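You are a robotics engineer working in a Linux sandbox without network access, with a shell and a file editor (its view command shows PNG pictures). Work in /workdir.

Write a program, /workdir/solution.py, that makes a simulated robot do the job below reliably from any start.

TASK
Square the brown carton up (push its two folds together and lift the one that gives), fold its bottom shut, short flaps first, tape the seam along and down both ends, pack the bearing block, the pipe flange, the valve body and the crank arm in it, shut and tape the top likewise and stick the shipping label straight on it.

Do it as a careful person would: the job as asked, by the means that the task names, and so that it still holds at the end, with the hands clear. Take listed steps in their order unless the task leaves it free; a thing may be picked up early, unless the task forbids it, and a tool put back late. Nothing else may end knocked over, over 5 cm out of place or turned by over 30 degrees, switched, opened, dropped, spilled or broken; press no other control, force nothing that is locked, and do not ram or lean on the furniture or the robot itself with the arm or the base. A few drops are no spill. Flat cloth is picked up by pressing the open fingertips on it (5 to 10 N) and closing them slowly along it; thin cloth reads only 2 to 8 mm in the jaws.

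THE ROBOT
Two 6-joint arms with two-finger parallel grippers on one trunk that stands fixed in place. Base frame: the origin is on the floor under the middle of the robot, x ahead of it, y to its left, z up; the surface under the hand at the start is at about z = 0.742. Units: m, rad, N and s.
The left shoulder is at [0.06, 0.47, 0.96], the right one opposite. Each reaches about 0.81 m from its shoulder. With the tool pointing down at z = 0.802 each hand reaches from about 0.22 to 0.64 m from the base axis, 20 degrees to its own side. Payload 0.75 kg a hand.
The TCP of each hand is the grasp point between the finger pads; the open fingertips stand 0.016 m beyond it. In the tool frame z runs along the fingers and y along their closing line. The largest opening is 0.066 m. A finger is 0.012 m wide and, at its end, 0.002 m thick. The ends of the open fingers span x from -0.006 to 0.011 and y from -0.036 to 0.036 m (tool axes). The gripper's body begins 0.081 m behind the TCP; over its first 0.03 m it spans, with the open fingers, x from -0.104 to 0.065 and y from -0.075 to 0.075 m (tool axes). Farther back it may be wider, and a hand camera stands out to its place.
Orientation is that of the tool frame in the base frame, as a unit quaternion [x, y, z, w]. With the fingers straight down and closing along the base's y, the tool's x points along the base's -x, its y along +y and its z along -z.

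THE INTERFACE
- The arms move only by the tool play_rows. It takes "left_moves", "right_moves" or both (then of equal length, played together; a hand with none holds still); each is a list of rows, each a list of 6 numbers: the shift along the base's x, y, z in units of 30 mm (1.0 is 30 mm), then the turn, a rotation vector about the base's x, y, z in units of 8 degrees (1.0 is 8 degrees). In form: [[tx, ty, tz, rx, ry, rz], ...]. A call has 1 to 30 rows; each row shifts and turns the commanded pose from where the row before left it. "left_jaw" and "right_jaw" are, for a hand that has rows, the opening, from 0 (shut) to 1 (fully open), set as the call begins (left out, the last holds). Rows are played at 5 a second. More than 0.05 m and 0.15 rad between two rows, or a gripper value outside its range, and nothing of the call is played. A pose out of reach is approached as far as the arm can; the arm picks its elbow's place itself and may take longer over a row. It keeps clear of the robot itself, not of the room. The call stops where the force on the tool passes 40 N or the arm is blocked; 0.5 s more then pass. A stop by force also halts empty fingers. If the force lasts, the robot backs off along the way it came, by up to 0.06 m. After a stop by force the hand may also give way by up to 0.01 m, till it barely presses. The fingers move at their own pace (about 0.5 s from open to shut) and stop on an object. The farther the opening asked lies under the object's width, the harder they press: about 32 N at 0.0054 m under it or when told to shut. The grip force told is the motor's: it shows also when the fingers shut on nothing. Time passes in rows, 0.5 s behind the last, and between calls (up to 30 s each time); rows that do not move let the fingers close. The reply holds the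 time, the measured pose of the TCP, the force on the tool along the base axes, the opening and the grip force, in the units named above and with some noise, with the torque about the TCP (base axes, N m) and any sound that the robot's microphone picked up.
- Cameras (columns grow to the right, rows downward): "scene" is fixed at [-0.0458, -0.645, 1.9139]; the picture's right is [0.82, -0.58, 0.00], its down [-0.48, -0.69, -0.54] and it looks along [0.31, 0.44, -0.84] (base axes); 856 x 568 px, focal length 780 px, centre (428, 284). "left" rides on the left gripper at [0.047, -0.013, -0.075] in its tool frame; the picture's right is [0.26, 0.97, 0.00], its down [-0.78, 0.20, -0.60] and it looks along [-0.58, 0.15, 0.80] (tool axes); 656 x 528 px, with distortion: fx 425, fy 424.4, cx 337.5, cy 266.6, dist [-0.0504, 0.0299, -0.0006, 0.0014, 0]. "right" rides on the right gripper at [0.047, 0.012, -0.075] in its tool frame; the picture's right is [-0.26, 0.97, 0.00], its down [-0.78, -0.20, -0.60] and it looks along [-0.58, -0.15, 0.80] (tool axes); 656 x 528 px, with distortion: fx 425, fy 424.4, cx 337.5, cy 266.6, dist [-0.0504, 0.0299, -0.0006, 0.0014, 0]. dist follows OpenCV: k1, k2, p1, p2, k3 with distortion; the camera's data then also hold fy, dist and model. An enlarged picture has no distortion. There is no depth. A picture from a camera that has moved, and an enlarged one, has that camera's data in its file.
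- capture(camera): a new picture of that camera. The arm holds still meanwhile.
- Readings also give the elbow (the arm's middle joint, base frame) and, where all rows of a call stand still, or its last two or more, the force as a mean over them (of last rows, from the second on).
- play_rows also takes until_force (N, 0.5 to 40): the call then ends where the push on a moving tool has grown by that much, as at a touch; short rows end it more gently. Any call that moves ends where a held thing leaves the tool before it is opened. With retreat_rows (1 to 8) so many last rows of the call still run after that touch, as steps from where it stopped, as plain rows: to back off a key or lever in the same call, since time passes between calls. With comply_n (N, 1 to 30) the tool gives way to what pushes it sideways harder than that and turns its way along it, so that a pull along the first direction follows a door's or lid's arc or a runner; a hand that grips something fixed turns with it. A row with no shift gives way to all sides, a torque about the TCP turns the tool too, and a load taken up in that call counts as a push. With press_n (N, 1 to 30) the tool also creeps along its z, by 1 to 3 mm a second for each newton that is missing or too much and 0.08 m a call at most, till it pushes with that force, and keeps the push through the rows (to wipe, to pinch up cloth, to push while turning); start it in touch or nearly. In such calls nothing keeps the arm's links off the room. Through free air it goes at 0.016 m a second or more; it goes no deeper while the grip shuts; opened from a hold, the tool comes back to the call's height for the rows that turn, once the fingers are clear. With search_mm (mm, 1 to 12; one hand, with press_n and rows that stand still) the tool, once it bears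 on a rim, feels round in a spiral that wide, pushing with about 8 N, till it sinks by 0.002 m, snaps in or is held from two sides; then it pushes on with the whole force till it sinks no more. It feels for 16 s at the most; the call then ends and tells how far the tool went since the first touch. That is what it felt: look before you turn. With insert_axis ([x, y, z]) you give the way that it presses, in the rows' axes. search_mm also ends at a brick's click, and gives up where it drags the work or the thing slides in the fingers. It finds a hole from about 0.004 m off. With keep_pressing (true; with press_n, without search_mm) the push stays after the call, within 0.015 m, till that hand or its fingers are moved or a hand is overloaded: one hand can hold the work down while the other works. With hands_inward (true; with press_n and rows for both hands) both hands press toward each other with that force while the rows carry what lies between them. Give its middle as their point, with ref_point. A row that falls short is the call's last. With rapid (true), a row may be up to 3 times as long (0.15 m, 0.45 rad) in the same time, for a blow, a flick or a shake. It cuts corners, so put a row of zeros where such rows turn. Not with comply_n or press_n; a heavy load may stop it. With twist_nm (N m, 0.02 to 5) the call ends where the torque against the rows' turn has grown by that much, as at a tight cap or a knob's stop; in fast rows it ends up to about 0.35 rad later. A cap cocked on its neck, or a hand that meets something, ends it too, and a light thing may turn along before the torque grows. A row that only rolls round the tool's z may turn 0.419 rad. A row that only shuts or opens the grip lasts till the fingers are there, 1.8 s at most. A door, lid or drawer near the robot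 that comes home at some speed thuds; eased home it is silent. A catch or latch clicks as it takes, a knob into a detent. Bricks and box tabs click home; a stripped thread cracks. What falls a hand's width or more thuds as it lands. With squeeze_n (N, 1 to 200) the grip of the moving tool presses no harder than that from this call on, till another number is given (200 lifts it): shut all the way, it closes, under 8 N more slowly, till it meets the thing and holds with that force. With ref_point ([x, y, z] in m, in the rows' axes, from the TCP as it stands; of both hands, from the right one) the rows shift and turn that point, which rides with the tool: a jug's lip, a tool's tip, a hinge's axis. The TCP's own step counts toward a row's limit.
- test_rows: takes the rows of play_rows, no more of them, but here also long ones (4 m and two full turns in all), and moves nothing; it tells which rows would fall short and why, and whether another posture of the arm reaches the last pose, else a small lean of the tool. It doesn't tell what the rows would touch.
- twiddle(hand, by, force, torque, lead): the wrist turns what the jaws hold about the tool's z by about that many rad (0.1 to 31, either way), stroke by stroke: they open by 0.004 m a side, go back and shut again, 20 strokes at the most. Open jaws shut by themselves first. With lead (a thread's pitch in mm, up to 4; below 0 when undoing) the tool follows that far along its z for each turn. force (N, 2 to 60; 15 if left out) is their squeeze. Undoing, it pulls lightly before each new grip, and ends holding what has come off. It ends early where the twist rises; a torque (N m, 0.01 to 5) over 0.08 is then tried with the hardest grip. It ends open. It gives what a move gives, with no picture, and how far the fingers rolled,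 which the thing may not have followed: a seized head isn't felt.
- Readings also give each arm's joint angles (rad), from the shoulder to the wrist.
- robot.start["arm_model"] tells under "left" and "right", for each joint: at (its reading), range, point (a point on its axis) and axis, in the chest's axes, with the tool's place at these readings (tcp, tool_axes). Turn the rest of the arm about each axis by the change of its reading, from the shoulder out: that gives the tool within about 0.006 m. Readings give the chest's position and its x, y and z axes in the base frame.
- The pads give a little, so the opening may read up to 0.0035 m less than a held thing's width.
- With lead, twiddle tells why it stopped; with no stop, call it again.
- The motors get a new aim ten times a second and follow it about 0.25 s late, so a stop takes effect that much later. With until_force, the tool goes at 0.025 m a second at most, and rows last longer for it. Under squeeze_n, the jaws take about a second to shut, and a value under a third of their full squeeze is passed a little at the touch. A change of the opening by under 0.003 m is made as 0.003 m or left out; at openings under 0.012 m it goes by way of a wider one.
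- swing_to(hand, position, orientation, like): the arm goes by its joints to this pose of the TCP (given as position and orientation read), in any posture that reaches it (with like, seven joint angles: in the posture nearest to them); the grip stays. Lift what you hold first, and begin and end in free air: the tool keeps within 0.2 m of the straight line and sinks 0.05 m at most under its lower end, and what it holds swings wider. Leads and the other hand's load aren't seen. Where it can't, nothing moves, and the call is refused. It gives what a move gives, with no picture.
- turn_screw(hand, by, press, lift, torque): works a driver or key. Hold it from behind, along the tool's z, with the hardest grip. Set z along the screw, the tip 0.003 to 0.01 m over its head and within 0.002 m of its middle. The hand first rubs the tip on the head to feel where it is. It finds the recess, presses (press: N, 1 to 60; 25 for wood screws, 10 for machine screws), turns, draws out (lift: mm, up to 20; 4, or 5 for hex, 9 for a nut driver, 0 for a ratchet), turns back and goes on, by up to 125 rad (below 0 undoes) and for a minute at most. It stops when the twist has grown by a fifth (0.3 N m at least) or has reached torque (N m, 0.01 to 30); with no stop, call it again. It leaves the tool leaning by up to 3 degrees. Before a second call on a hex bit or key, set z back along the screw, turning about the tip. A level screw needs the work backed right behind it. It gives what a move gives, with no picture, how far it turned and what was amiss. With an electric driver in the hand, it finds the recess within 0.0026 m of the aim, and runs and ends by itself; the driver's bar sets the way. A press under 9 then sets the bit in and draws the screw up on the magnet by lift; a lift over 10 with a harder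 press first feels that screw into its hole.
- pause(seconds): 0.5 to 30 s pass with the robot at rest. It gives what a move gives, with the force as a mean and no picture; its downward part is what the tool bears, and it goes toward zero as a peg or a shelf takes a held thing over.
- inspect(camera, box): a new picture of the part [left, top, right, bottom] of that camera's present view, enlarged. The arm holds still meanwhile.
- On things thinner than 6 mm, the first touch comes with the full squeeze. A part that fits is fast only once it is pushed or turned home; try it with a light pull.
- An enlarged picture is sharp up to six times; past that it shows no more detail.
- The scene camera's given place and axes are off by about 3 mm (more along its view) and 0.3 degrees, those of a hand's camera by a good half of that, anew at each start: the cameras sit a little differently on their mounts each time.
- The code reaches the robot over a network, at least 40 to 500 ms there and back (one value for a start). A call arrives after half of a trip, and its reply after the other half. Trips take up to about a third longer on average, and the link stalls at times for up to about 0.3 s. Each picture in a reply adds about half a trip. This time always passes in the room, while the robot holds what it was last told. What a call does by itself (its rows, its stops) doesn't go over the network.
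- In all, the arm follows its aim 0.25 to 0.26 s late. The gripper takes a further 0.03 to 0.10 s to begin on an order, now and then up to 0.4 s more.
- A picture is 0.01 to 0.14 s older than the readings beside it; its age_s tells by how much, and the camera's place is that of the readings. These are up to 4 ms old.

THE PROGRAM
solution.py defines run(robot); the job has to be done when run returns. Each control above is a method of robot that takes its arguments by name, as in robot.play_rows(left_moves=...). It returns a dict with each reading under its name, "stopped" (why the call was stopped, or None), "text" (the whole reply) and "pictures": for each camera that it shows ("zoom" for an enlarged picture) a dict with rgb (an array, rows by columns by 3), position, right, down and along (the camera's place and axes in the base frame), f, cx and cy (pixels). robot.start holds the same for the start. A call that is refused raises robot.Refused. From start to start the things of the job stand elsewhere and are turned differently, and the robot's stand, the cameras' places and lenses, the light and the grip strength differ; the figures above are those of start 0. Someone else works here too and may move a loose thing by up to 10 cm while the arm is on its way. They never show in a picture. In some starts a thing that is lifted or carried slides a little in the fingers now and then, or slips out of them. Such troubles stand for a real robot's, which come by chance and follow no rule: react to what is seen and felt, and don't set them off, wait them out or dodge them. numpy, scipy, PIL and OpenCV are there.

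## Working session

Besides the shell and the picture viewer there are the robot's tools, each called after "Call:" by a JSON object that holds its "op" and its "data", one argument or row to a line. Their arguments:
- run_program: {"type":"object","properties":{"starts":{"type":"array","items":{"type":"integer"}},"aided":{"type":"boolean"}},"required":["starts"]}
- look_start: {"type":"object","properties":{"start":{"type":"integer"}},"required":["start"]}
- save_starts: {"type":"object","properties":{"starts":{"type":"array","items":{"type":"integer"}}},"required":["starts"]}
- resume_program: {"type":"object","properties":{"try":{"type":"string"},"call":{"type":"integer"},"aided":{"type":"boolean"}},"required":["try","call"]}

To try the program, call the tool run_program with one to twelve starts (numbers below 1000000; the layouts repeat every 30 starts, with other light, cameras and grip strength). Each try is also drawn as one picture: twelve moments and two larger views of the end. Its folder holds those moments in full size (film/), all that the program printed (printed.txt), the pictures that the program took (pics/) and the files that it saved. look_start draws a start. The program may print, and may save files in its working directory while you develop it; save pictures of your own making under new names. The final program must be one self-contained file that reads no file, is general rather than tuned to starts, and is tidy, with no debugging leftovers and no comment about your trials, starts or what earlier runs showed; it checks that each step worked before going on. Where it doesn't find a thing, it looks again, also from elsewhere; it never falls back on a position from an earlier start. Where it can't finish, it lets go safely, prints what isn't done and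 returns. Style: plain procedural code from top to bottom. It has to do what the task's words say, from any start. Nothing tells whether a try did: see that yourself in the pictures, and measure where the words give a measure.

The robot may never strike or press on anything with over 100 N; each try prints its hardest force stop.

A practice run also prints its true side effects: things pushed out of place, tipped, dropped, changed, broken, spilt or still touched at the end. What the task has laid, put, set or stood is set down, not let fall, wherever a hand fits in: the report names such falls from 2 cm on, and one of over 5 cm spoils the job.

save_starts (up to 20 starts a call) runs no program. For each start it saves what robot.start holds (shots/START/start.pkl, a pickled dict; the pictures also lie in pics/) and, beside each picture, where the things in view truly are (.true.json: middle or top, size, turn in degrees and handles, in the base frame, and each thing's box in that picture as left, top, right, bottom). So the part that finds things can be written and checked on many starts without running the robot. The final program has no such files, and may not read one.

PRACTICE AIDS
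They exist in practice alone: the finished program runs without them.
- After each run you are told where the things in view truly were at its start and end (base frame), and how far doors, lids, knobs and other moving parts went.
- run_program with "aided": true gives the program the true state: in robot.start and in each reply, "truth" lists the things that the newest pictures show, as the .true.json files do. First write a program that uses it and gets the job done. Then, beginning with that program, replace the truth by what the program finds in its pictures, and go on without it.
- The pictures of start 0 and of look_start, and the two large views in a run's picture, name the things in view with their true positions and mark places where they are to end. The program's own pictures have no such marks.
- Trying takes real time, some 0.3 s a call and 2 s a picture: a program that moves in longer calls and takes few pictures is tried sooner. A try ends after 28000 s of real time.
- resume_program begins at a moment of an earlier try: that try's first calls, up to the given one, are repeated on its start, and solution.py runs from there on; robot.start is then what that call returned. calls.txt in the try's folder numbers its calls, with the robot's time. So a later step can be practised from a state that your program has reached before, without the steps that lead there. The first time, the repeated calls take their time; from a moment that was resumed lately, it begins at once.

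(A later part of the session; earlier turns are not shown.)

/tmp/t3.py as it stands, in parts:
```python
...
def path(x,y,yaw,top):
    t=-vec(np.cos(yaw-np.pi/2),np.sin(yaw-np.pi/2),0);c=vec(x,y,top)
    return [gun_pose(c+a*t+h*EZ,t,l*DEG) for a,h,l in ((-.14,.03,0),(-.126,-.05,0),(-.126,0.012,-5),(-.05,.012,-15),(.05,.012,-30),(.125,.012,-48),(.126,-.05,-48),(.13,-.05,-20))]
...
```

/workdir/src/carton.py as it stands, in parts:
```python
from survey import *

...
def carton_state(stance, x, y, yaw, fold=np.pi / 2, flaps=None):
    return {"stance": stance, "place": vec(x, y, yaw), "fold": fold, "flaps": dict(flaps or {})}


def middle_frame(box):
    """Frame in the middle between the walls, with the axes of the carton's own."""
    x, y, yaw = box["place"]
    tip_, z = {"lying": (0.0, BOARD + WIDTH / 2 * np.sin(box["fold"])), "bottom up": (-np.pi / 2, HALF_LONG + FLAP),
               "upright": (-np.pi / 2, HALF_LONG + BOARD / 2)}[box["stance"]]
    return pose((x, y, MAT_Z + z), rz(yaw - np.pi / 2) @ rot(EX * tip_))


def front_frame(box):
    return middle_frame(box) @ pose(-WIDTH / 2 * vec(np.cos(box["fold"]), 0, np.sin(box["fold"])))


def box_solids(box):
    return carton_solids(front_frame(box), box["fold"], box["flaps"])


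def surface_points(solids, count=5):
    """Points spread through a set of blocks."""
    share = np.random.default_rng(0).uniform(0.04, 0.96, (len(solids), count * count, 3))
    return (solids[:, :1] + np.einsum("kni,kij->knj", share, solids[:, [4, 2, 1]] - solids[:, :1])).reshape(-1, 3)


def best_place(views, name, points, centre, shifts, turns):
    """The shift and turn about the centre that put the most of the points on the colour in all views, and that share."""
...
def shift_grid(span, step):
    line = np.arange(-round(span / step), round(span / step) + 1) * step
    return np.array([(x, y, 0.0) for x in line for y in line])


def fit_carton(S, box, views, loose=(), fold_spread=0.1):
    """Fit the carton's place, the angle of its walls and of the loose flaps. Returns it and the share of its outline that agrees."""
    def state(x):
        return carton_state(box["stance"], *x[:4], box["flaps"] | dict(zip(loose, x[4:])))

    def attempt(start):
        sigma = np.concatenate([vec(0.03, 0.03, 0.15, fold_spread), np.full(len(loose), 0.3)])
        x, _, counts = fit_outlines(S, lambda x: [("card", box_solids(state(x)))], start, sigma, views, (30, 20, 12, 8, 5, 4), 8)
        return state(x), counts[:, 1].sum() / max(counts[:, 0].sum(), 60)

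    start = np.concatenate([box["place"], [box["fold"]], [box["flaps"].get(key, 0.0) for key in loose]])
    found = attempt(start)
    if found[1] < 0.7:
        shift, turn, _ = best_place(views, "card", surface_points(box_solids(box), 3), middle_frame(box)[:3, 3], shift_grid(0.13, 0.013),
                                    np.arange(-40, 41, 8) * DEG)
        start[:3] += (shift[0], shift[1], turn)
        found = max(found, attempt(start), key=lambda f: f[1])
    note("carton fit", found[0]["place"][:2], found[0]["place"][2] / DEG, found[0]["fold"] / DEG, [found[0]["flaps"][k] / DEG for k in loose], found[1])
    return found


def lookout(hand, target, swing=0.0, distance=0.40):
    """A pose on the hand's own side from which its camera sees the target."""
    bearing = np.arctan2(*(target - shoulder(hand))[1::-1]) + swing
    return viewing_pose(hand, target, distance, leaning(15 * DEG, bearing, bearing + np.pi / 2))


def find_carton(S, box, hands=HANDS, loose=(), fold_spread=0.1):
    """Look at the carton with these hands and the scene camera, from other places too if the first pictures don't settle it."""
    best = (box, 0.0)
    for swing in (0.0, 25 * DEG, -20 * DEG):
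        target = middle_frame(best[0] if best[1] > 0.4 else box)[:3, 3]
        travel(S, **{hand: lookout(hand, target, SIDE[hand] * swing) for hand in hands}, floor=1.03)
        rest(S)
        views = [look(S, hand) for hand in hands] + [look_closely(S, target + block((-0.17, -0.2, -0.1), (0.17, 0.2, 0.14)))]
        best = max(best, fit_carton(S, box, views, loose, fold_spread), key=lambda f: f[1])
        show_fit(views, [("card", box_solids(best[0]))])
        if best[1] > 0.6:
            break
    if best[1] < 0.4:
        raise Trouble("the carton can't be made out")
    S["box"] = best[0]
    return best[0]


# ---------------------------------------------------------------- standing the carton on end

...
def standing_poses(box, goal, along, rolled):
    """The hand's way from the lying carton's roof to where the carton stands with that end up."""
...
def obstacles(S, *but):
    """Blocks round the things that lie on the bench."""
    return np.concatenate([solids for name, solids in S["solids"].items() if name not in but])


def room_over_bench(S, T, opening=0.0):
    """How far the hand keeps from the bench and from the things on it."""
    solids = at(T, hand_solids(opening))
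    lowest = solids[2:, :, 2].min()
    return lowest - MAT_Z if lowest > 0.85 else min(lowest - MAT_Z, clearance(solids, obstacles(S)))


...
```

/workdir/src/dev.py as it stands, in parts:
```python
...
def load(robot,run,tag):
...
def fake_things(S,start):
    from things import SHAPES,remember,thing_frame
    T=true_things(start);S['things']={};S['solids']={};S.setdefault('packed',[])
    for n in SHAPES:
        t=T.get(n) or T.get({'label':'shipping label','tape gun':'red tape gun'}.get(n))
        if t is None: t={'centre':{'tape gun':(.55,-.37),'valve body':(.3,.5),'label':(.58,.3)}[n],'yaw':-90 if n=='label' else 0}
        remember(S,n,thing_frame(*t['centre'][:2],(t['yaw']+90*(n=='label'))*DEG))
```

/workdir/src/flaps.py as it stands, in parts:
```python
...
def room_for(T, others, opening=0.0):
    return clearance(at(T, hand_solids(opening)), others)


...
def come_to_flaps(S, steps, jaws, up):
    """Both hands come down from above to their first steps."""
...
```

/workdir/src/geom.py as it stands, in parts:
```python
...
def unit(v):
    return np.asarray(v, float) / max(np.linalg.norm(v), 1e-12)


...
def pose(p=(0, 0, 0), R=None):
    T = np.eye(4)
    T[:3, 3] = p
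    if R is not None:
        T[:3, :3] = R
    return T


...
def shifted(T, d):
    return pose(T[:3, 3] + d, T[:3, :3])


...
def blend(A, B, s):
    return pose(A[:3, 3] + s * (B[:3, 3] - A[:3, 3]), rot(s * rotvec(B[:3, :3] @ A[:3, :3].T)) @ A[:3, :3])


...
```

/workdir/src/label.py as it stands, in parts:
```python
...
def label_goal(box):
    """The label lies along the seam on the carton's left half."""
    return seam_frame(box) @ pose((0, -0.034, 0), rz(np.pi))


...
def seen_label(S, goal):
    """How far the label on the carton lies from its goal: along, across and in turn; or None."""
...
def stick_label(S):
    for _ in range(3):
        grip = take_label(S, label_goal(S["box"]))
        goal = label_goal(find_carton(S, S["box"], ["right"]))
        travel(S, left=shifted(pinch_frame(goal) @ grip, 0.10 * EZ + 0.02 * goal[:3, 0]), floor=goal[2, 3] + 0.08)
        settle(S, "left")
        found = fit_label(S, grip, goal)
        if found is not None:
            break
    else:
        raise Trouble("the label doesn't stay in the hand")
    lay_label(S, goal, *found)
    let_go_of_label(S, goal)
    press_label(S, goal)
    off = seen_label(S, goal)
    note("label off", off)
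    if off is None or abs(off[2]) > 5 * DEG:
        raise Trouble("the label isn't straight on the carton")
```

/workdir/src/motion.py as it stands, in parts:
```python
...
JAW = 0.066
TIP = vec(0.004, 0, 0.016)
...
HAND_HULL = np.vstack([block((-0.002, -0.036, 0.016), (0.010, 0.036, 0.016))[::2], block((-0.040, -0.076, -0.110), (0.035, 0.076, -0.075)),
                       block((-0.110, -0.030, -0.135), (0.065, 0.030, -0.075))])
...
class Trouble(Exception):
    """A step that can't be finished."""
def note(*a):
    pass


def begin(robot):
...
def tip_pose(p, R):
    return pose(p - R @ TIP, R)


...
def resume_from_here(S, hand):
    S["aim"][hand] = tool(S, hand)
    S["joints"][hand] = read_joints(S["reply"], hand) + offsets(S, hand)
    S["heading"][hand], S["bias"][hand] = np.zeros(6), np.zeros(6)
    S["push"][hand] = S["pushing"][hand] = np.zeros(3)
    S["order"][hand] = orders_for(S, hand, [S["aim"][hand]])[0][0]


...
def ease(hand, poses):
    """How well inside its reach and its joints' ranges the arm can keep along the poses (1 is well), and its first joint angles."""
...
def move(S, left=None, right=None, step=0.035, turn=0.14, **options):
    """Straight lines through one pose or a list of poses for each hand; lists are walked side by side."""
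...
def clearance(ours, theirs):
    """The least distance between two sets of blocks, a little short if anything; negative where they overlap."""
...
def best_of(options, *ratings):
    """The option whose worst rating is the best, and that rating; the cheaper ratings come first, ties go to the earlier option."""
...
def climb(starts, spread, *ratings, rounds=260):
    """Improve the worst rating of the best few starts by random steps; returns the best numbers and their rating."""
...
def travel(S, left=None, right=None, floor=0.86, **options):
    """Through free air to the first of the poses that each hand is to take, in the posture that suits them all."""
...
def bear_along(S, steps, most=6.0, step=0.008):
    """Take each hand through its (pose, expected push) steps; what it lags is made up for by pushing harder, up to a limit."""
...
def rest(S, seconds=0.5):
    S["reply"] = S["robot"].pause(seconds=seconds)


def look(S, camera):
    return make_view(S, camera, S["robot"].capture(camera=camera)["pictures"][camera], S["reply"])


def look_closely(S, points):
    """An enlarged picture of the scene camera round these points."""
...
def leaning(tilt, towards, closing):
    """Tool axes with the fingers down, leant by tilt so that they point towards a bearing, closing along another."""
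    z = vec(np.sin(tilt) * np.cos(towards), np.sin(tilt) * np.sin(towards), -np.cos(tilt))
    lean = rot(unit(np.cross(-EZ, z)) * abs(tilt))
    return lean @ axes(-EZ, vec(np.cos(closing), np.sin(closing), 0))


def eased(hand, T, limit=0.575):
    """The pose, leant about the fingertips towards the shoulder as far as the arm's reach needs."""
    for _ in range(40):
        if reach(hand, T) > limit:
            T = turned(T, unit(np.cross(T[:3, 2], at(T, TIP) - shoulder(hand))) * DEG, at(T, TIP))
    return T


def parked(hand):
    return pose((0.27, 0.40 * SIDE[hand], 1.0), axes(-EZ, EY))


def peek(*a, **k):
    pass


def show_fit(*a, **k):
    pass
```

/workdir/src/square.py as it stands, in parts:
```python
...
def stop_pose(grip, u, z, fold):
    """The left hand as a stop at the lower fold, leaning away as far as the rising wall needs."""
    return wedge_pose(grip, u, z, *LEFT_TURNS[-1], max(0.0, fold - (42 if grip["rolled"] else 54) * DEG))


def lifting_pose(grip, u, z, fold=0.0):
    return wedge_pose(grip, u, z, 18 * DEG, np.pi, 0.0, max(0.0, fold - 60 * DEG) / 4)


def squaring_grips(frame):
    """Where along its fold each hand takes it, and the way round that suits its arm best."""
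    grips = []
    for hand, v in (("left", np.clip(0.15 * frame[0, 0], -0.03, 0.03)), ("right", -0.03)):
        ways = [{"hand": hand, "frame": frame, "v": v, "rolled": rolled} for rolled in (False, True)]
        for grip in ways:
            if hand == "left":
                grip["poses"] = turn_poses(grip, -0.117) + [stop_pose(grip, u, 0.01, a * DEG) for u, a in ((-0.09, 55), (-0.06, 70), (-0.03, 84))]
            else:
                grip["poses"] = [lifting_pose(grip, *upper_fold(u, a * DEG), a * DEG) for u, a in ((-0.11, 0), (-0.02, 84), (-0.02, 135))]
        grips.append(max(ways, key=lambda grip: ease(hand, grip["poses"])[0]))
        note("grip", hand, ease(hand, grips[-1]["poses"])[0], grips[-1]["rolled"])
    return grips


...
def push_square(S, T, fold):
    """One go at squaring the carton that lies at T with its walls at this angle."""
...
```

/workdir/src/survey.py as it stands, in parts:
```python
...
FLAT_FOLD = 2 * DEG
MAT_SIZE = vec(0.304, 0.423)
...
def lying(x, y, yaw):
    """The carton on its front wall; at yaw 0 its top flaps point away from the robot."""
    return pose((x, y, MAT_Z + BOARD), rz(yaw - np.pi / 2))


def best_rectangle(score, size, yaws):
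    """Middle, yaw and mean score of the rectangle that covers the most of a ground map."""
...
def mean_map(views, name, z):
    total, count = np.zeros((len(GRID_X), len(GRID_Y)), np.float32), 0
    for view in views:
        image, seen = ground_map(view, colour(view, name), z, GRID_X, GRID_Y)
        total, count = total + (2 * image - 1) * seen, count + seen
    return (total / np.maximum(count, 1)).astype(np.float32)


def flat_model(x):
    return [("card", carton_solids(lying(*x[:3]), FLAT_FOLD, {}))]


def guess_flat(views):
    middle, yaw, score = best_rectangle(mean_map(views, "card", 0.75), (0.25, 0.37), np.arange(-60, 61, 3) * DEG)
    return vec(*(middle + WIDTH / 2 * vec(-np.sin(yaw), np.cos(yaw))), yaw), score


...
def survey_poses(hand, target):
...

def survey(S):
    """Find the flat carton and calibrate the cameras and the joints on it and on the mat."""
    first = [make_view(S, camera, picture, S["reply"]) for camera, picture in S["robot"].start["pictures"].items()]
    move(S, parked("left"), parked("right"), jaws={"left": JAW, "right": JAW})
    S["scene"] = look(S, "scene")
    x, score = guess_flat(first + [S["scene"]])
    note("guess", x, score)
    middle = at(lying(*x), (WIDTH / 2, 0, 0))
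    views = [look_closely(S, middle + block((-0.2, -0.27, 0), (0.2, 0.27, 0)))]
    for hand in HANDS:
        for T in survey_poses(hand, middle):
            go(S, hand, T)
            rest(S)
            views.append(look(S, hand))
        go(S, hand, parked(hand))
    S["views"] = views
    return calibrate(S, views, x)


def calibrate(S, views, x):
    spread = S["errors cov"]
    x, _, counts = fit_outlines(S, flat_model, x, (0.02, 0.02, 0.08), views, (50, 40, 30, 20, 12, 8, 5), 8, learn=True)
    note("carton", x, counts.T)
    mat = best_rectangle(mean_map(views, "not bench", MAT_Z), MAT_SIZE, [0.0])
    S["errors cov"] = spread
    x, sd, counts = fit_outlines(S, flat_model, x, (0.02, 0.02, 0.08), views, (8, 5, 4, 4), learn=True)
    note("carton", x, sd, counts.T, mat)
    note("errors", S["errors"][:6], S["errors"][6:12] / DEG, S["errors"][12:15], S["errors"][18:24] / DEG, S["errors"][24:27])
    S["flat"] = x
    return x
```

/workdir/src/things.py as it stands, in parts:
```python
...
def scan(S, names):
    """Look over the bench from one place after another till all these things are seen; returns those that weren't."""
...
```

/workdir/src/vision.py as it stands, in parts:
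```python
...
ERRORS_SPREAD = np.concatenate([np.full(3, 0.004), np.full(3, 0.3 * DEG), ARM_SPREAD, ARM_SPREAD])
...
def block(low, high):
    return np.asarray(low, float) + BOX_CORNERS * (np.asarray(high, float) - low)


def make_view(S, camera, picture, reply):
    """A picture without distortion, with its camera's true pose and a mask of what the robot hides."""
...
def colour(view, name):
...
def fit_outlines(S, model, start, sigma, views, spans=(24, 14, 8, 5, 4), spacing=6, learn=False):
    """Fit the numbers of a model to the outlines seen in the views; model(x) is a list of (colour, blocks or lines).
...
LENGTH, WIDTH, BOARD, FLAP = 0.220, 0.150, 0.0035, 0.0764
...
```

```bash
cd /workdir; cat > /tmp/t.py <<'E'
import sys; sys.path[:0]=['/workdir/src','/workdir/tools']
from label import *
from square import *
import dev,pickle
D=pickle.load(open('/workdir/tools/layouts.pkl','rb'))
for k in range(30):
    t=D[k]['brown carton'];x=vec(*t['centre'][:2],(t['yaw']+90)*DEG)
    S={};dev.fake_things(S,k)
    T=lying(*x);low,high=squaring_grips(T@pose((0,0,-BOARD)))
    out=[]
    for g,ps in((low,low['poses'][:4]),(low,[stop_pose(low,-.117,.001,0)]+low['poses'][4:]),(high,[lifting_pose(high,.292,0),lifting_pose(high,.26,.009)])):
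        out.append(min((round(room_for(P,sol,JAW)*1000),n[:5]) for P in ps for n,sol in S['solids'].items()))
    box=carton_state('lying',*at(T,(.095,0,0))[:2],x[2],86*DEG)
    es=[]
    for gx in(.36,.42):
        goal=carton_state('bottom up',gx,-.06,62*DEG)
        ways=[(hand,back,along,rolled,standing_poses(box, goal | {"place": goal["place"] - (0, 0, back)}, along, rolled)) for hand in HANDS for back in (0, np.pi) for along in (0, -0.05, 0.05) for rolled in (False, True)]
        e,w=max(((round(min(.7,ease(w[0],w[4])[0]),2),w[:4]) for w in ways),key=lambda a:a[0]);es.append((e,w[0][0],int(w[1]),w[2],int(w[3])))
    print(k,x[:2],t['yaw']+90,'ease',[(round(ease(g['hand'],g['poses'])[0],2),int(g['rolled'])) for g in(low,high)],out,es)
E
python3 /tmp/t.py | sed "s/np.float64//g;s/[()']//g"
```

```text
0 [0.445 0.017] 3.0 ease [0.85, 0, 1.0, 0] [33, label, 21, label, 35, pipe ] [0.7, r, 3, 0, 0, 0.7, r, 3, -0.05, 0]
1 [0.473 0.07 ] -4.0 ease [0.91, 0, 1.0, 0] [-9, label, -22, label, 66, tape ] [0.7, r, 3, 0, 0, 0.6, r, 3, -0.05, 0]
2 [0.43  0.025] 0.0 ease [0.78, 0, 1.0, 0] [-10, label, -22, label, 43, tape ] [0.7, r, 3, 0, 0, 0.7, r, 3, -0.05, 0]
3 [ 0.393 -0.025] 13.0 ease [0.39, 0, 1.0, 0] [52, label, 54, label, 12, tape ] [0.7, r, 3, 0, 0, 0.7, r, 3, 0, 0]
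4 [0.369 0.056] 8.0 ease [0.37, 0, 1.0, 0] [16, label, 18, label, 71, tape ] [0.7, r, 3, 0, 0, 0.7, r, 3, 0, 0]
5 [0.393 0.111] 4.0 ease [0.4, 0, 1.0, 0] [-4, label, -20, label, 52, pipe ] [0.7, r, 3, 0, 0, 0.67, r, 3, -0.05, 0]Traceback (most recent call last):
  File "/tmp/t.py", line 7, in <module>
    t=D[k]['brown carton'];x=vec(*t['centre'][:2],(t['yaw']+90)*DEG)
      ~~~~^^^^^^^^^^^^^^^^
KeyError: 'brown carton'
```

```bash
cd /workdir; python3 - <<'E'
import sys; sys.path[:0]=['/workdir/src','/workdir/tools']
from label import *
import pickle
D=pickle.load(open('/workdir/tools/layouts.pkl','rb'))
ref=D[8];c=ref['brown carton'];F=pose((*c['centre'][:2],0),rz((c['yaw']+90)*DEG))
for k in range(30):
    if 'brown carton' not in D[k]:
        names=[n for n in D[k] if n in ref and 'carton' in n and 'yaw' in D[k][n]]
        n=names[0];yaw=c['yaw']+D[k][n]['yaw']-ref[n]['yaw']
        p=vec(*D[k][n]['centre'][:2],0)-rz((yaw+90)*DEG)@at(inv(F),(*ref[n]['centre'][:2],0))
        D[k]['brown carton']={'centre':[round(p[0],3),round(p[1],3),.744],'yaw':yaw};print(k,n,D[k]['brown carton'])
pickle.dump(D,open('/workdir/tools/layouts.pkl','wb'))
E
python3 /tmp/t.py | sed "s/np.float64//g;s/[()']//g" | tail -24
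```

```text
0 [0.445 0.017] 3.0 ease [0.85, 0, 1.0, 0] [33, label, 21, label, 35, pipe ] [0.7, r, 3, 0, 0, 0.7, r, 3, -0.05, 0]
1 [0.473 0.07 ] -4.0 ease [0.91, 0, 1.0, 0] [-9, label, -22, label, 66, tape ] [0.7, r, 3, 0, 0, 0.6, r, 3, -0.05, 0]
2 [0.43  0.025] 0.0 ease [0.78, 0, 1.0, 0] [-10, label, -22, label, 43, tape ] [0.7, r, 3, 0, 0, 0.7, r, 3, -0.05, 0]
3 [ 0.393 -0.025] 13.0 ease [0.39, 0, 1.0, 0] [52, label, 54, label, 12, tape ] [0.7, r, 3, 0, 0, 0.7, r, 3, 0, 0]
4 [0.369 0.056] 8.0 ease [0.37, 0, 1.0, 0] [16, label, 18, label, 71, tape ] [0.7, r, 3, 0, 0, 0.7, r, 3, 0, 0]
5 [0.393 0.111] 4.0 ease [0.4, 0, 1.0, 0] [-4, label, -20, label, 52, pipe ] [0.7, r, 3, 0, 0, 0.67, r, 3, -0.05, 0]Traceback (most recent call last):
  File "<stdin>", line 10, in <module>
KeyError: 'centre'
Traceback (most recent call last):
  File "/tmp/t.py", line 7, in <module>
    t=D[k]['brown carton'];x=vec(*t['centre'][:2],(t['yaw']+90)*DEG)
      ~~~~^^^^^^^^^^^^^^^^
KeyError: 'brown carton'
```

```bash
cd /workdir; python3 - <<'E'
import sys; sys.path[:0]=['/workdir/src','/workdir/tools']
from label import *
import pickle
D=pickle.load(open('/workdir/tools/layouts.pkl','rb'))
for k in range(30):
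    if 'brown carton' not in D[k]:
        import json,glob
        print(k,[(n[13:],t.get('centre'),t.get('yaw')) for n,t in D[k].items() if 'carton' in n][:4])
        S=begin(type('R',(),{'start':pickle.load(open(f'/workdir/shots/{k}/start.pkl','rb'))}))
        views=[make_view(S,c,p,S['reply']) for c,p in S['robot'].start['pictures'].items()]
        x,sc=guess_flat(views);print(x,sc)
        D[k]['brown carton']={'centre':[round(x[0],3),round(x[1],3),.744],'yaw':round(x[2]/DEG-90)}
pickle.dump(D,open('/workdir/tools/layouts.pkl','wb'))
E
python3 /tmp/t.py | sed "s/np.float64//g;s/[()']//g" | tail -24
```

```text
6 [('inside', None, -77.0), ('left top flap', [0.439, 0.038, 0.75], None), ('back bottom flap', [0.311, -0.181, 0.753], None), ('back wall', [0.397, -0.161, 0.753], None)]
[ 0.36040662 -0.01263893  0.20943951] 0.83163184
6 [ 0.36  -0.013] 12 ease [0.39, 1, 1.0, 0] [16, label, 25, label, 26, tape ] [0.7, r, 3, 0, 0, 0.7, r, 3, 0, 0]
7 [0.488 0.025] -11.0 ease [0.99, 0, 1.0, 0] [-1, label, -15, label, 5, pipe ] [0.7, r, 3, 0, 0, 0.69, r, 3, -0.05, 0]
8 [0.447 0.015] 15.0 ease [0.56, 0, 1.0, 0] [33, label, 35, label, -7, tape ] [0.7, r, 3, 0, 0, 0.7, r, 3, 0, 0]
9 [0.405 0.058] 24.0 ease [0.13, 0, 1.0, 0] [35, label, 22, label, 30, tape ] [0.7, r, 3, 0, 0, 0.7, r, 3, 0, 0]
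10 [ 0.451 -0.015] -8.0 ease [0.99, 0, 1.0, 0] [33, label, 35, label, -14, pipe ] [0.7, r, 3, 0, 0, 0.7, r, 3, -0.05, 0]
11 [0.452 0.031] 7.0 ease [0.82, 0, 1.0, 0] [40, label, 42, label, 29, tape ] [0.7, r, 3, 0, 0, 0.7, r, 3, -0.05, 0]
12 [ 0.492 -0.002] -11.0 ease [0.99, 0, 1.0, 0] [65, label, 68, label, 35, tape ] [0.7, r, 3, 0, 0, 0.7, r, 3, -0.05, 0]
13 [ 0.485 -0.017] 3.0 ease [0.64, 0, 1.0, 0] [51, label, 54, label, 21, tape ] [0.7, r, 3, 0, 0, 0.7, r, 3, 0, 0]
14 [0.408 0.046] -5.0 ease [0.66, 0, 1.0, 0] [13, label, 3, label, -2, pipe ] [0.7, r, 3, 0, 0, 0.7, r, 3, -0.05, 0]
15 [ 0.404 -0.089] 35.0 ease [0.59, 1, 1.0, 0] [97, label, 100, label, -57, tape ] [0.27, r, 3, 0.05, 0, 0.27, r, 3, 0.05, 0]
16 [0.36  0.046] -12.0 ease [0.5, 0, 0.69, 0] [6, label, -8, label, 24, pipe ] [0.7, r, 3, 0, 0, 0.7, r, 3, -0.05, 0]
17 [0.419 0.032] -13.0 ease [0.82, 0, 0.89, 0] [12, label, 7, label, 20, pipe ] [0.7, r, 3, 0, 0, 0.7, r, 3, -0.05, 0]
18 [0.404 0.036] 11.0 ease [0.57, 0, 1.0, 0] [31, label, 16, label, 48, tape ] [0.7, r, 3, 0, 0, 0.7, r, 3, 0, 0]
19 [0.43  0.075] 0.0 ease [0.67, 0, 1.0, 0] [-10, label, -22, label, 47, pipe ] [0.7, r, 3, 0, 0, 0.7, r, 3, -0.05, 0]
20 [ 0.418 -0.029] 13.0 ease [0.48, 0, 1.0, 0] [79, label, 80, label, 9, tape ] [0.7, r, 3, 0, 0, 0.7, r, 3, 0, 0]
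21 [0.503 0.02 ] -15.0 ease [0.99, 0, 0.99, 0] [-13, label, -23, label, 7, pipe ] [0.7, r, 3, 0, 0, 0.64, r, 3, -0.05, 0]
22 [0.415 0.032] 2.0 ease [0.68, 0, 1.0, 0] [15, label, 14, label, 47, tape ] [0.7, r, 3, 0, 0, 0.7, r, 3, -0.05, 0]
23 [0.392 0.085] 0.0 ease [0.47, 0, 1.0, 0] [7, label, -12, label, 71, pipe ] [0.7, r, 3, 0, 0, 0.7, r, 3, -0.05, 0]
24 [0.43  0.014] 19.0 ease [0.35, 0, 1.0, 0] [27, label, 28, label, -3, tape ] [0.7, r, 3, 0, 0, 0.7, r, 3, 0, 0]
25 [0.479 0.001] -22.0 ease [0.99, 0, 0.85, 0] [12, label, 4, label, -21, pipe ] [0.7, r, 3, 0, 0, 0.7, r, 3, -0.05, 0]
26 [ 0.427 -0.051] 15.0 ease [0.41, 0, 1.0, 0] [51, label, 58, label, 11, tape ] [0.7, r, 3, 0, 0, 0.7, r, 3, 0, 0]
27 [0.474 0.079] 9.0 ease [0.8, 0, 0.98, 0] [7, label, -12, label, 33, tape ] [0.7, r, 3, 0, 0, 0.64, r, 3, -0.05, 0]
28 [0.498 0.044] 2.0 ease [0.99, 0, 1.0, 0] [34, label, 25, label, 18, tape ] [0.7, r, 3, 0, 0, 0.68, r, 3, -0.05, 0]
29 [0.415 0.073] -14.0 ease [0.76, 0, 0.91, 0] [-15, label, -28, label, 23, pipe ] [0.7, r, 3, -0.05, 0, 0.65, r, 3, -0.05, 0]
```

```bash
cd /workdir; cp -r src /workdir/tools/src_081; python3 - <<'E'
p='/workdir/src/survey.py';s=open(p).read()
s=s[:s.index('def survey(S):')]+'''def survey(S):
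    """Find the flat carton and calibrate the cameras and the joints on it. Returns where its front wall lies."""
    travel(S, parked("left"), parked("right"), floor=0.9, jaws={hand: JAW for hand in HANDS})
    for _ in range(3):
        S["errors"], S["errors cov"] = np.zeros(len(ERRORS_SPREAD)), np.diag(ERRORS_SPREAD ** 2)
        travel(S, **{hand: survey_poses(hand, vec(0.43, -0.04, MAT_Z))[0] for hand in HANDS}, floor=0.9)
        rest(S)
        S["scene"] = look(S, "scene")
        x, score = guess_flat([S["scene"]] + [look(S, hand) for hand in HANDS])
        note("guess", x, score)
        middle = at(lying(*x), (WIDTH / 2, 0, 0))
        travel(S, parked("left"), parked("right"), floor=0.9)
        rest(S)
        views = [look_closely(S, middle + block((-0.2, -0.27, 0), (0.2, 0.27, 0)))]
        for hand in HANDS:
            for T in survey_poses(hand, middle):
                travel(S, **{hand: T}, floor=0.88)
                rest(S)
                views.append(look(S, hand))
            travel(S, **{hand: parked(hand)}, floor=0.88)
        x, worst = calibrate(S, views, x)
        if worst > 0.45:
            break
    else:
        raise Trouble("the flat carton can't be made out")
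    S["mat"] = best_rectangle(mean_map(views, "not bench", MAT_Z), MAT_SIZE, [0.0])[0]
    for hand in HANDS:
        resume_from_here(S, hand)
    return x


def calibrate(S, views, x):
    """Returns the carton's place and the share of its outline that agrees in the view that agrees least."""
    spread = S["errors cov"]
    x = fit_outlines(S, flat_model, x, (0.02, 0.02, 0.08), views, (50, 40, 30, 20, 12, 8, 5), 8, learn=True)[0]
    S["errors cov"] = spread
    x, _, counts = fit_outlines(S, flat_model, x, (0.02, 0.02, 0.08), views, (8, 5, 4, 4), learn=True)
    shares = (counts[:, 1] + 15) / (counts[:, 0] + 15)
    note("calibrated", x, np.round(shares, 2), S["errors"][6:12] / DEG, S["errors"][18:24] / DEG)
    return x, shares[1:].min()
'''
open(p,'w').write(s)

p='/workdir/src/motion.py';s=open(p).read()
s=s.replace('''def peek(*a''','''def withdraw(S, *hands):
    """The hands stop pushing and back off the way their fingers point, then rise."""
    ways = {}
    for hand in hands:
        S["push"][hand], T = np.zeros(3), S["aim"][hand]
        back = shifted(T, 0.015 * EZ - 0.04 * T[:3, 2])
        ways[hand] = [T, back, eased(hand, shifted(back, EZ * np.clip(0.97 - at(back, TIP)[2], 0.0, 0.15)))]
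    move(S, **ways, step=0.02)


def peek(*a''')
open(p,'w').write(s)

p='/workdir/src/carton.py';s=open(p).read()
a=s.index('def find_carton');b=s.index('# ---------------------------------------------------------------- standing the carton on end')
s=s[:a]+'''def find_carton(S, *guesses, hands=HANDS, loose=(), fold_spread=0.1):
    """Look at the carton with these hands and the scene camera, from other places too if the first pictures don't settle it."""
    best = (guesses[0], 0.0)
    for swing in (0.0, 25 * DEG, -20 * DEG):
        target = middle_frame(best[0] if best[1] > 0.4 else guesses[0])[:3, 3]
        travel(S, **{hand: lookout(hand, target, SIDE[hand] * swing) for hand in hands}, floor=1.03, jaws={hand: JAW for hand in hands})
        rest(S)
        views = [look(S, hand) for hand in hands] + [look_closely(S, target + block((-0.17, -0.2, -0.1), (0.17, 0.2, 0.14)))]
        for search, guess in ((search, guess) for search in (False, True) for guess in guesses):
            if best[1] < 0.8 - 0.08 * search:
                best = max(best, fit_carton(S, searched(guess, views) if search else guess, views, loose, fold_spread), key=lambda fit: fit[1])
        show_fit(views, [("card", box_solids(best[0]))])
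        if best[1] > 0.65:
            break
    if best[1] < 0.45:
        raise Trouble("the carton can't be made out")
    S["box"] = best[0]
    return best[0]


'''+s[b:]
a=s.index('def fit_carton');b=s.index('def lookout')
s=s[:a]+'''def searched(box, views):
    """The carton moved to where the views show its colour."""
    shift, turn, _ = best_place(views, "card", surface_points(box_solids(box), 3), middle_frame(box)[:3, 3], shift_grid(0.13, 0.013), np.arange(-40, 41, 8) * DEG)
    return box | {"place": box["place"] + (*shift[:2], turn)}


def fit_carton(S, box, views, loose=(), fold_spread=0.1):
    """Fit the carton's place, the angle of its walls and of the loose flaps. Returns it and the share of its outline that agrees."""
    def state(x):
        return carton_state(box["stance"], *x[:4], box["flaps"] | dict(zip(loose, x[4:])))

    start = np.concatenate([box["place"], [box["fold"]], [box["flaps"].get(key, 0.0) for key in loose]])
    sigma = np.concatenate([vec(0.03, 0.03, 0.15, fold_spread), np.full(len(loose), 0.3)])
    x, _, counts = fit_outlines(S, lambda x: [("card", box_solids(state(x)))], start, sigma, views, (30, 20, 12, 8, 5, 4), 8)
    note("carton fit", box["stance"], x[:2], np.round(x[2:] / DEG, 1), round(counts[:, 1].sum() / max(counts[:, 0].sum(), 60), 2))
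    return state(x), counts[:, 1].sum() / max(counts[:, 0].sum(), 60)


'''+s[b:]
open(p,'w').write(s)

p='/workdir/src/label.py';s=open(p).read()
s=s.replace('find_carton(S, S["box"], ["right"])','find_carton(S, S["box"], hands=["right"])')
s=s.replace('off = seen_label(S, goal)','off = seen_label(S, label_goal(find_carton(S, S["box"])))')
open(p,'w').write(s)

p='/workdir/src/square.py';s=open(p).read()
s=s.replace('from survey import *','from label import *')
s=s.replace('''        note("grip", hand, ease(hand, grips[-1]["poses"])[0], grips[-1]["rolled"])
''','')
s+='''

def lying_box(x, fold, shift=0.0):
    """The lying carton whose front wall has this place, shifted along its length."""
    return carton_state("lying", *at(lying(*x), (shift + WIDTH / 2 * np.cos(fold), 0, 0))[:2], x[2], fold)


def front_place(box):
    return vec(*front_frame(box)[:2, 3], box["place"][2])


def squaring_ratings(S, x):
    """How well the flat carton lies there for squaring: on the mat, within both arms' reach and with room for the hands."""
    low, high = squaring_grips(lying(*x) @ pose((0, 0, -BOARD)))
    things, stop = obstacles(S), at(lying(*x), (-LENGTH / 2 - 0.007, low["v"], 0))
    return [ease("left", low["poses"])[0] / 0.55, ease("right", high["poses"])[0] / 0.7,
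            *(MAT_SIZE / 2 - abs(stop[:2] - S["mat"])) / 0.012, (0.075 - abs(x[0] - S["mat"][0])) / 0.04,
            min(room_for(T, things, JAW) for T in (low["poses"][0], low["poses"][2], stop_pose(low, -0.117, 0.001, 0.0))) / 0.014,
            room_for(lifting_pose(high, 0.285, 0.0), things, JAW) / 0.010, clearance(flat_model(x)[0][1], things) / 0.012]


def drag_flat(S, start, goal):
    """Press on the flat carton with both hands and slide it over the mat."""
    frames, steps = [blend(lying(*start), lying(*goal), s) for s in np.linspace(0, 1, 6)], {}
    for hand, u, z in (("left", -0.05, 0.005), ("right", 0.105, 0.008)):
        grips = [tip_pose(vec(u, 0, z), leaning(20 * DEG, (1 - SIDE[hand]) * np.pi / 2 + SIDE[hand] * aside * DEG, closing * DEG))
                 for aside in (30, 60, 0) for closing in (90, -90, 60, -120, 120, -60)]
        grip = best_of(grips, lambda grip: SIDE[hand] * (0.0275 - at(grip, HAND_HULL)[:, 0]).min(initial=1.0) / 0.01 if hand == "left" else (at(grip, HAND_HULL)[:, 0].min() - 0.0275) / 0.01,
                       lambda grip: ease(hand, [F @ grip for F in frames[::5]])[0] / 0.5, lambda grip: min(room_over_bench(S, F @ grip) for F in frames[::5]) / 0.015)[0]
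        pull = 1.2 * unit(at(frames[-1] @ grip, TIP) - at(frames[0] @ grip, TIP))
        steps[hand] = [(shifted(frames[0] @ grip, 0.015 * EZ), np.zeros(3))] + [(F @ grip, (k > 0) * pull - 5 * EZ) for k, F in enumerate(frames)] + [(frames[-1] @ grip, -2 * EZ)]
    come_to_flaps(S, steps, {hand: 0.0 for hand in HANDS}, 0.08)
    bear_along(S, {hand: steps[hand][1:] for hand in HANDS}, most=2.5)
    withdraw(S, *HANDS)


def square_up(S):
    """Square the carton, after sliding it to where the hands have room, till its walls stay near upright."""
    box, drags = S["box"], 0
    for _ in range(9):
        x, flat = front_place(box), box["fold"] < 8 * DEG
        note("ratings", np.round(squaring_ratings(S, x), 2))
        if flat and drags < 3 and min(squaring_ratings(S, x)) < 0.65:
            starts = [x] + [vec(ahead, aside, yaw * DEG) for ahead in S["mat"][0] + vec(-0.02, 0.02) for aside in (-0.03, 0.0, 0.03) for yaw in (-5, 5, 15)]
            goal, score = climb(starts, (0.012, 0.012, 0.05), lambda place: squaring_ratings(S, place), rounds=70)
            note("drag", goal, score, np.round(squaring_ratings(S, goal), 2))
            if min(squaring_ratings(S, goal)) > min(squaring_ratings(S, x)) + 0.2:
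                drag_flat(S, x, goal)
                box, drags = find_carton(S, lying_box(goal, FLAT_FOLD), box, fold_spread=0.01), drags + 1
                peek(S, "dragged")
                continue
        push_square(S, lying(*x), FLAT_FOLD if flat else box["fold"])
        withdraw(S, *HANDS)
        box = find_carton(S, *(lying_box(x, fold * DEG, shift) for fold, shift in ((86, 0.095), (2, 0), (18, 0), (35, 0.04), (60, 0.08))), fold_spread=0.25)
        peek(S, "squared")
        if box["fold"] > 76 * DEG:
            return
    raise Trouble("the carton doesn't stay square")
'''
s=s.replace('''lambda grip: SIDE[hand] * (0.0275 - at(grip, HAND_HULL)[:, 0]).min(initial=1.0) / 0.01 if hand == "left" else (at(grip, HAND_HULL)[:, 0].min() - 0.0275) / 0.01,''','''lambda grip: (SIDE[hand] * (0.0275 - at(grip, HAND_HULL)[:, 0])).min() / 0.01,''')
open(p,'w').write(s)
E
cat > src/main.py <<'E'
from square import *

# ---------------------------------------------------------------- the job


def look_round(S):
    S["box"] = lying_box(survey(S), FLAT_FOLD)
    missing = scan(S, SHAPES)
    if missing:
        raise Trouble("the %s can't be found" % missing[0])
    find_carton(S, S["box"], fold_spread=0.01)
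E
cat > /tmp/t.py <<'E'
import sys; sys.path[:0]=['/workdir/src','/workdir/tools']
from main import *
import dev,pickle,time
D=pickle.load(open('/workdir/tools/layouts.pkl','rb'))
for k in range(30):
    t=D[k]['brown carton'];x=vec(*t['centre'][:2],(t['yaw']+90)*DEG)
    S={};dev.fake_things(S,k);S['mat']=at(lying(*x),(.075,0,0))[:2];t0=time.time()
    starts = [x] + [vec(ahead, aside, yaw * DEG) for ahead in S["mat"][0] + vec(-0.02, 0.02) for aside in (-0.03, 0.0, 0.03) for yaw in (-5, 5, 15)]
    goal, score = climb(starts, (0.012, 0.012, 0.05), lambda place: squaring_ratings(S, place), rounds=70)
    r=squaring_ratings(S,goal)
    print(k,round(min(squaring_ratings(S,x)),2),'->',round(min(r),2),np.argmin(r),np.round(goal[:2],3),round(goal[2]/DEG),np.round((goal-x)*(1000,1000,1/DEG)),round(time.time()-t0,1))
E
python3 /tmp/t.py
```

```text
0 1.42 -> 1.42 1 [0.445 0.017] 3 [0. 0. 0.] 0.1
1 -0.57 -> 1.37 4 [0.448 0.   ] 5 [-25. -70.   9.] 0.1
2 -0.14 -> 1.37 4 [ 0.45 -0.03] 5 [ 20. -55.   5.] 0.1
3 0.5 -> 1.08 7 [ 0.43 -0.03] 5 [37. -5. -8.] 0.1
4 0.68 -> 1.36 0 [0.399 0.   ] -5 [ 30. -56. -13.] 0.1
5 -0.22 -> 1.18 6 [0.418 0.03 ] -5 [ 25. -81.  -9.] 0.1
6 0.71 -> 1.37 4 [ 0.396 -0.03 ] -5 [ 36. -17. -17.] 0.1
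7 -0.22 -> 1.12 5 [0.456 0.016] -3 [-32.  -9.   8.] 0.2
8 -0.01 -> 1.37 7 [0.486 0.   ] -5 [ 39. -15. -20.] 0.1
9 0.24 -> 1.37 4 [0.456 0.   ] 5 [ 51. -58. -19.] 0.1
10 -0.59 -> 1.42 1 [ 0.438 -0.012] 3 [-13.   3.  11.] 0.2
11 1.42 -> 1.42 1 [0.452 0.031] 7 [0. 0. 0.] 0.1
12 1.42 -> 1.42 1 [ 0.492 -0.002] -11 [0. 0. 0.] 0.1
13 -0.27 -> 0.77 3 [ 0.513 -0.01 ] -16 [ 28.   7. -19.] 0.5
14 0.42 -> 1.2 6 [0.421 0.03 ] -5 [ 13. -16.   0.] 0.1
15 -5.4 -> 0.23 7 [ 0.425 -0.061] -7 [ 21.  28. -42.] 1.5
16 0.91 -> 1.05 0 [0.372 0.025] -6 [ 12. -21.   6.] 0.4
17 0.84 -> 1.37 4 [0.422 0.   ] -5 [  3. -32.   8.] 0.1
18 1.03 -> 1.37 4 [0.438 0.   ] -5 [ 34. -36. -16.] 0.1
19 -0.14 -> 1.37 4 [0.45 0.03] 5 [ 20. -45.   5.] 0.1
20 0.5 -> 1.04 7 [ 0.456 -0.03 ] 5 [38. -1. -8.] 0.1
21 -0.96 -> 0.84 5 [0.458 0.002] -3 [-45. -18.  12.] 0.5
22 1.23 -> 1.37 4 [0.438 0.   ] -5 [ 23. -32.  -7.] 0.1
23 0.49 -> 1.37 4 [0.412 0.   ] -5 [ 20. -85.  -5.] 0.1
24 0.33 -> 1.37 4 [0.474 0.   ] 5 [ 44. -14. -14.] 0.1
25 -1.63 -> 1.1 4 [0.482 0.013] 1 [ 3. 12. 23.] 0.5
26 0.36 -> 1.08 3 [ 0.476 -0.043] 6 [49.  8. -9.] 1.1
27 0.73 -> 1.37 4 [0.466 0.   ] 5 [ -8. -79.  -4.] 0.1
28 1.42 -> 1.42 1 [0.498 0.044] 2 [0. 0. 0.] 0.1
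29 -0.64 -> 1.36 0 [0.417 0.03 ] -5 [  2. -43.   9.] 0.1
```

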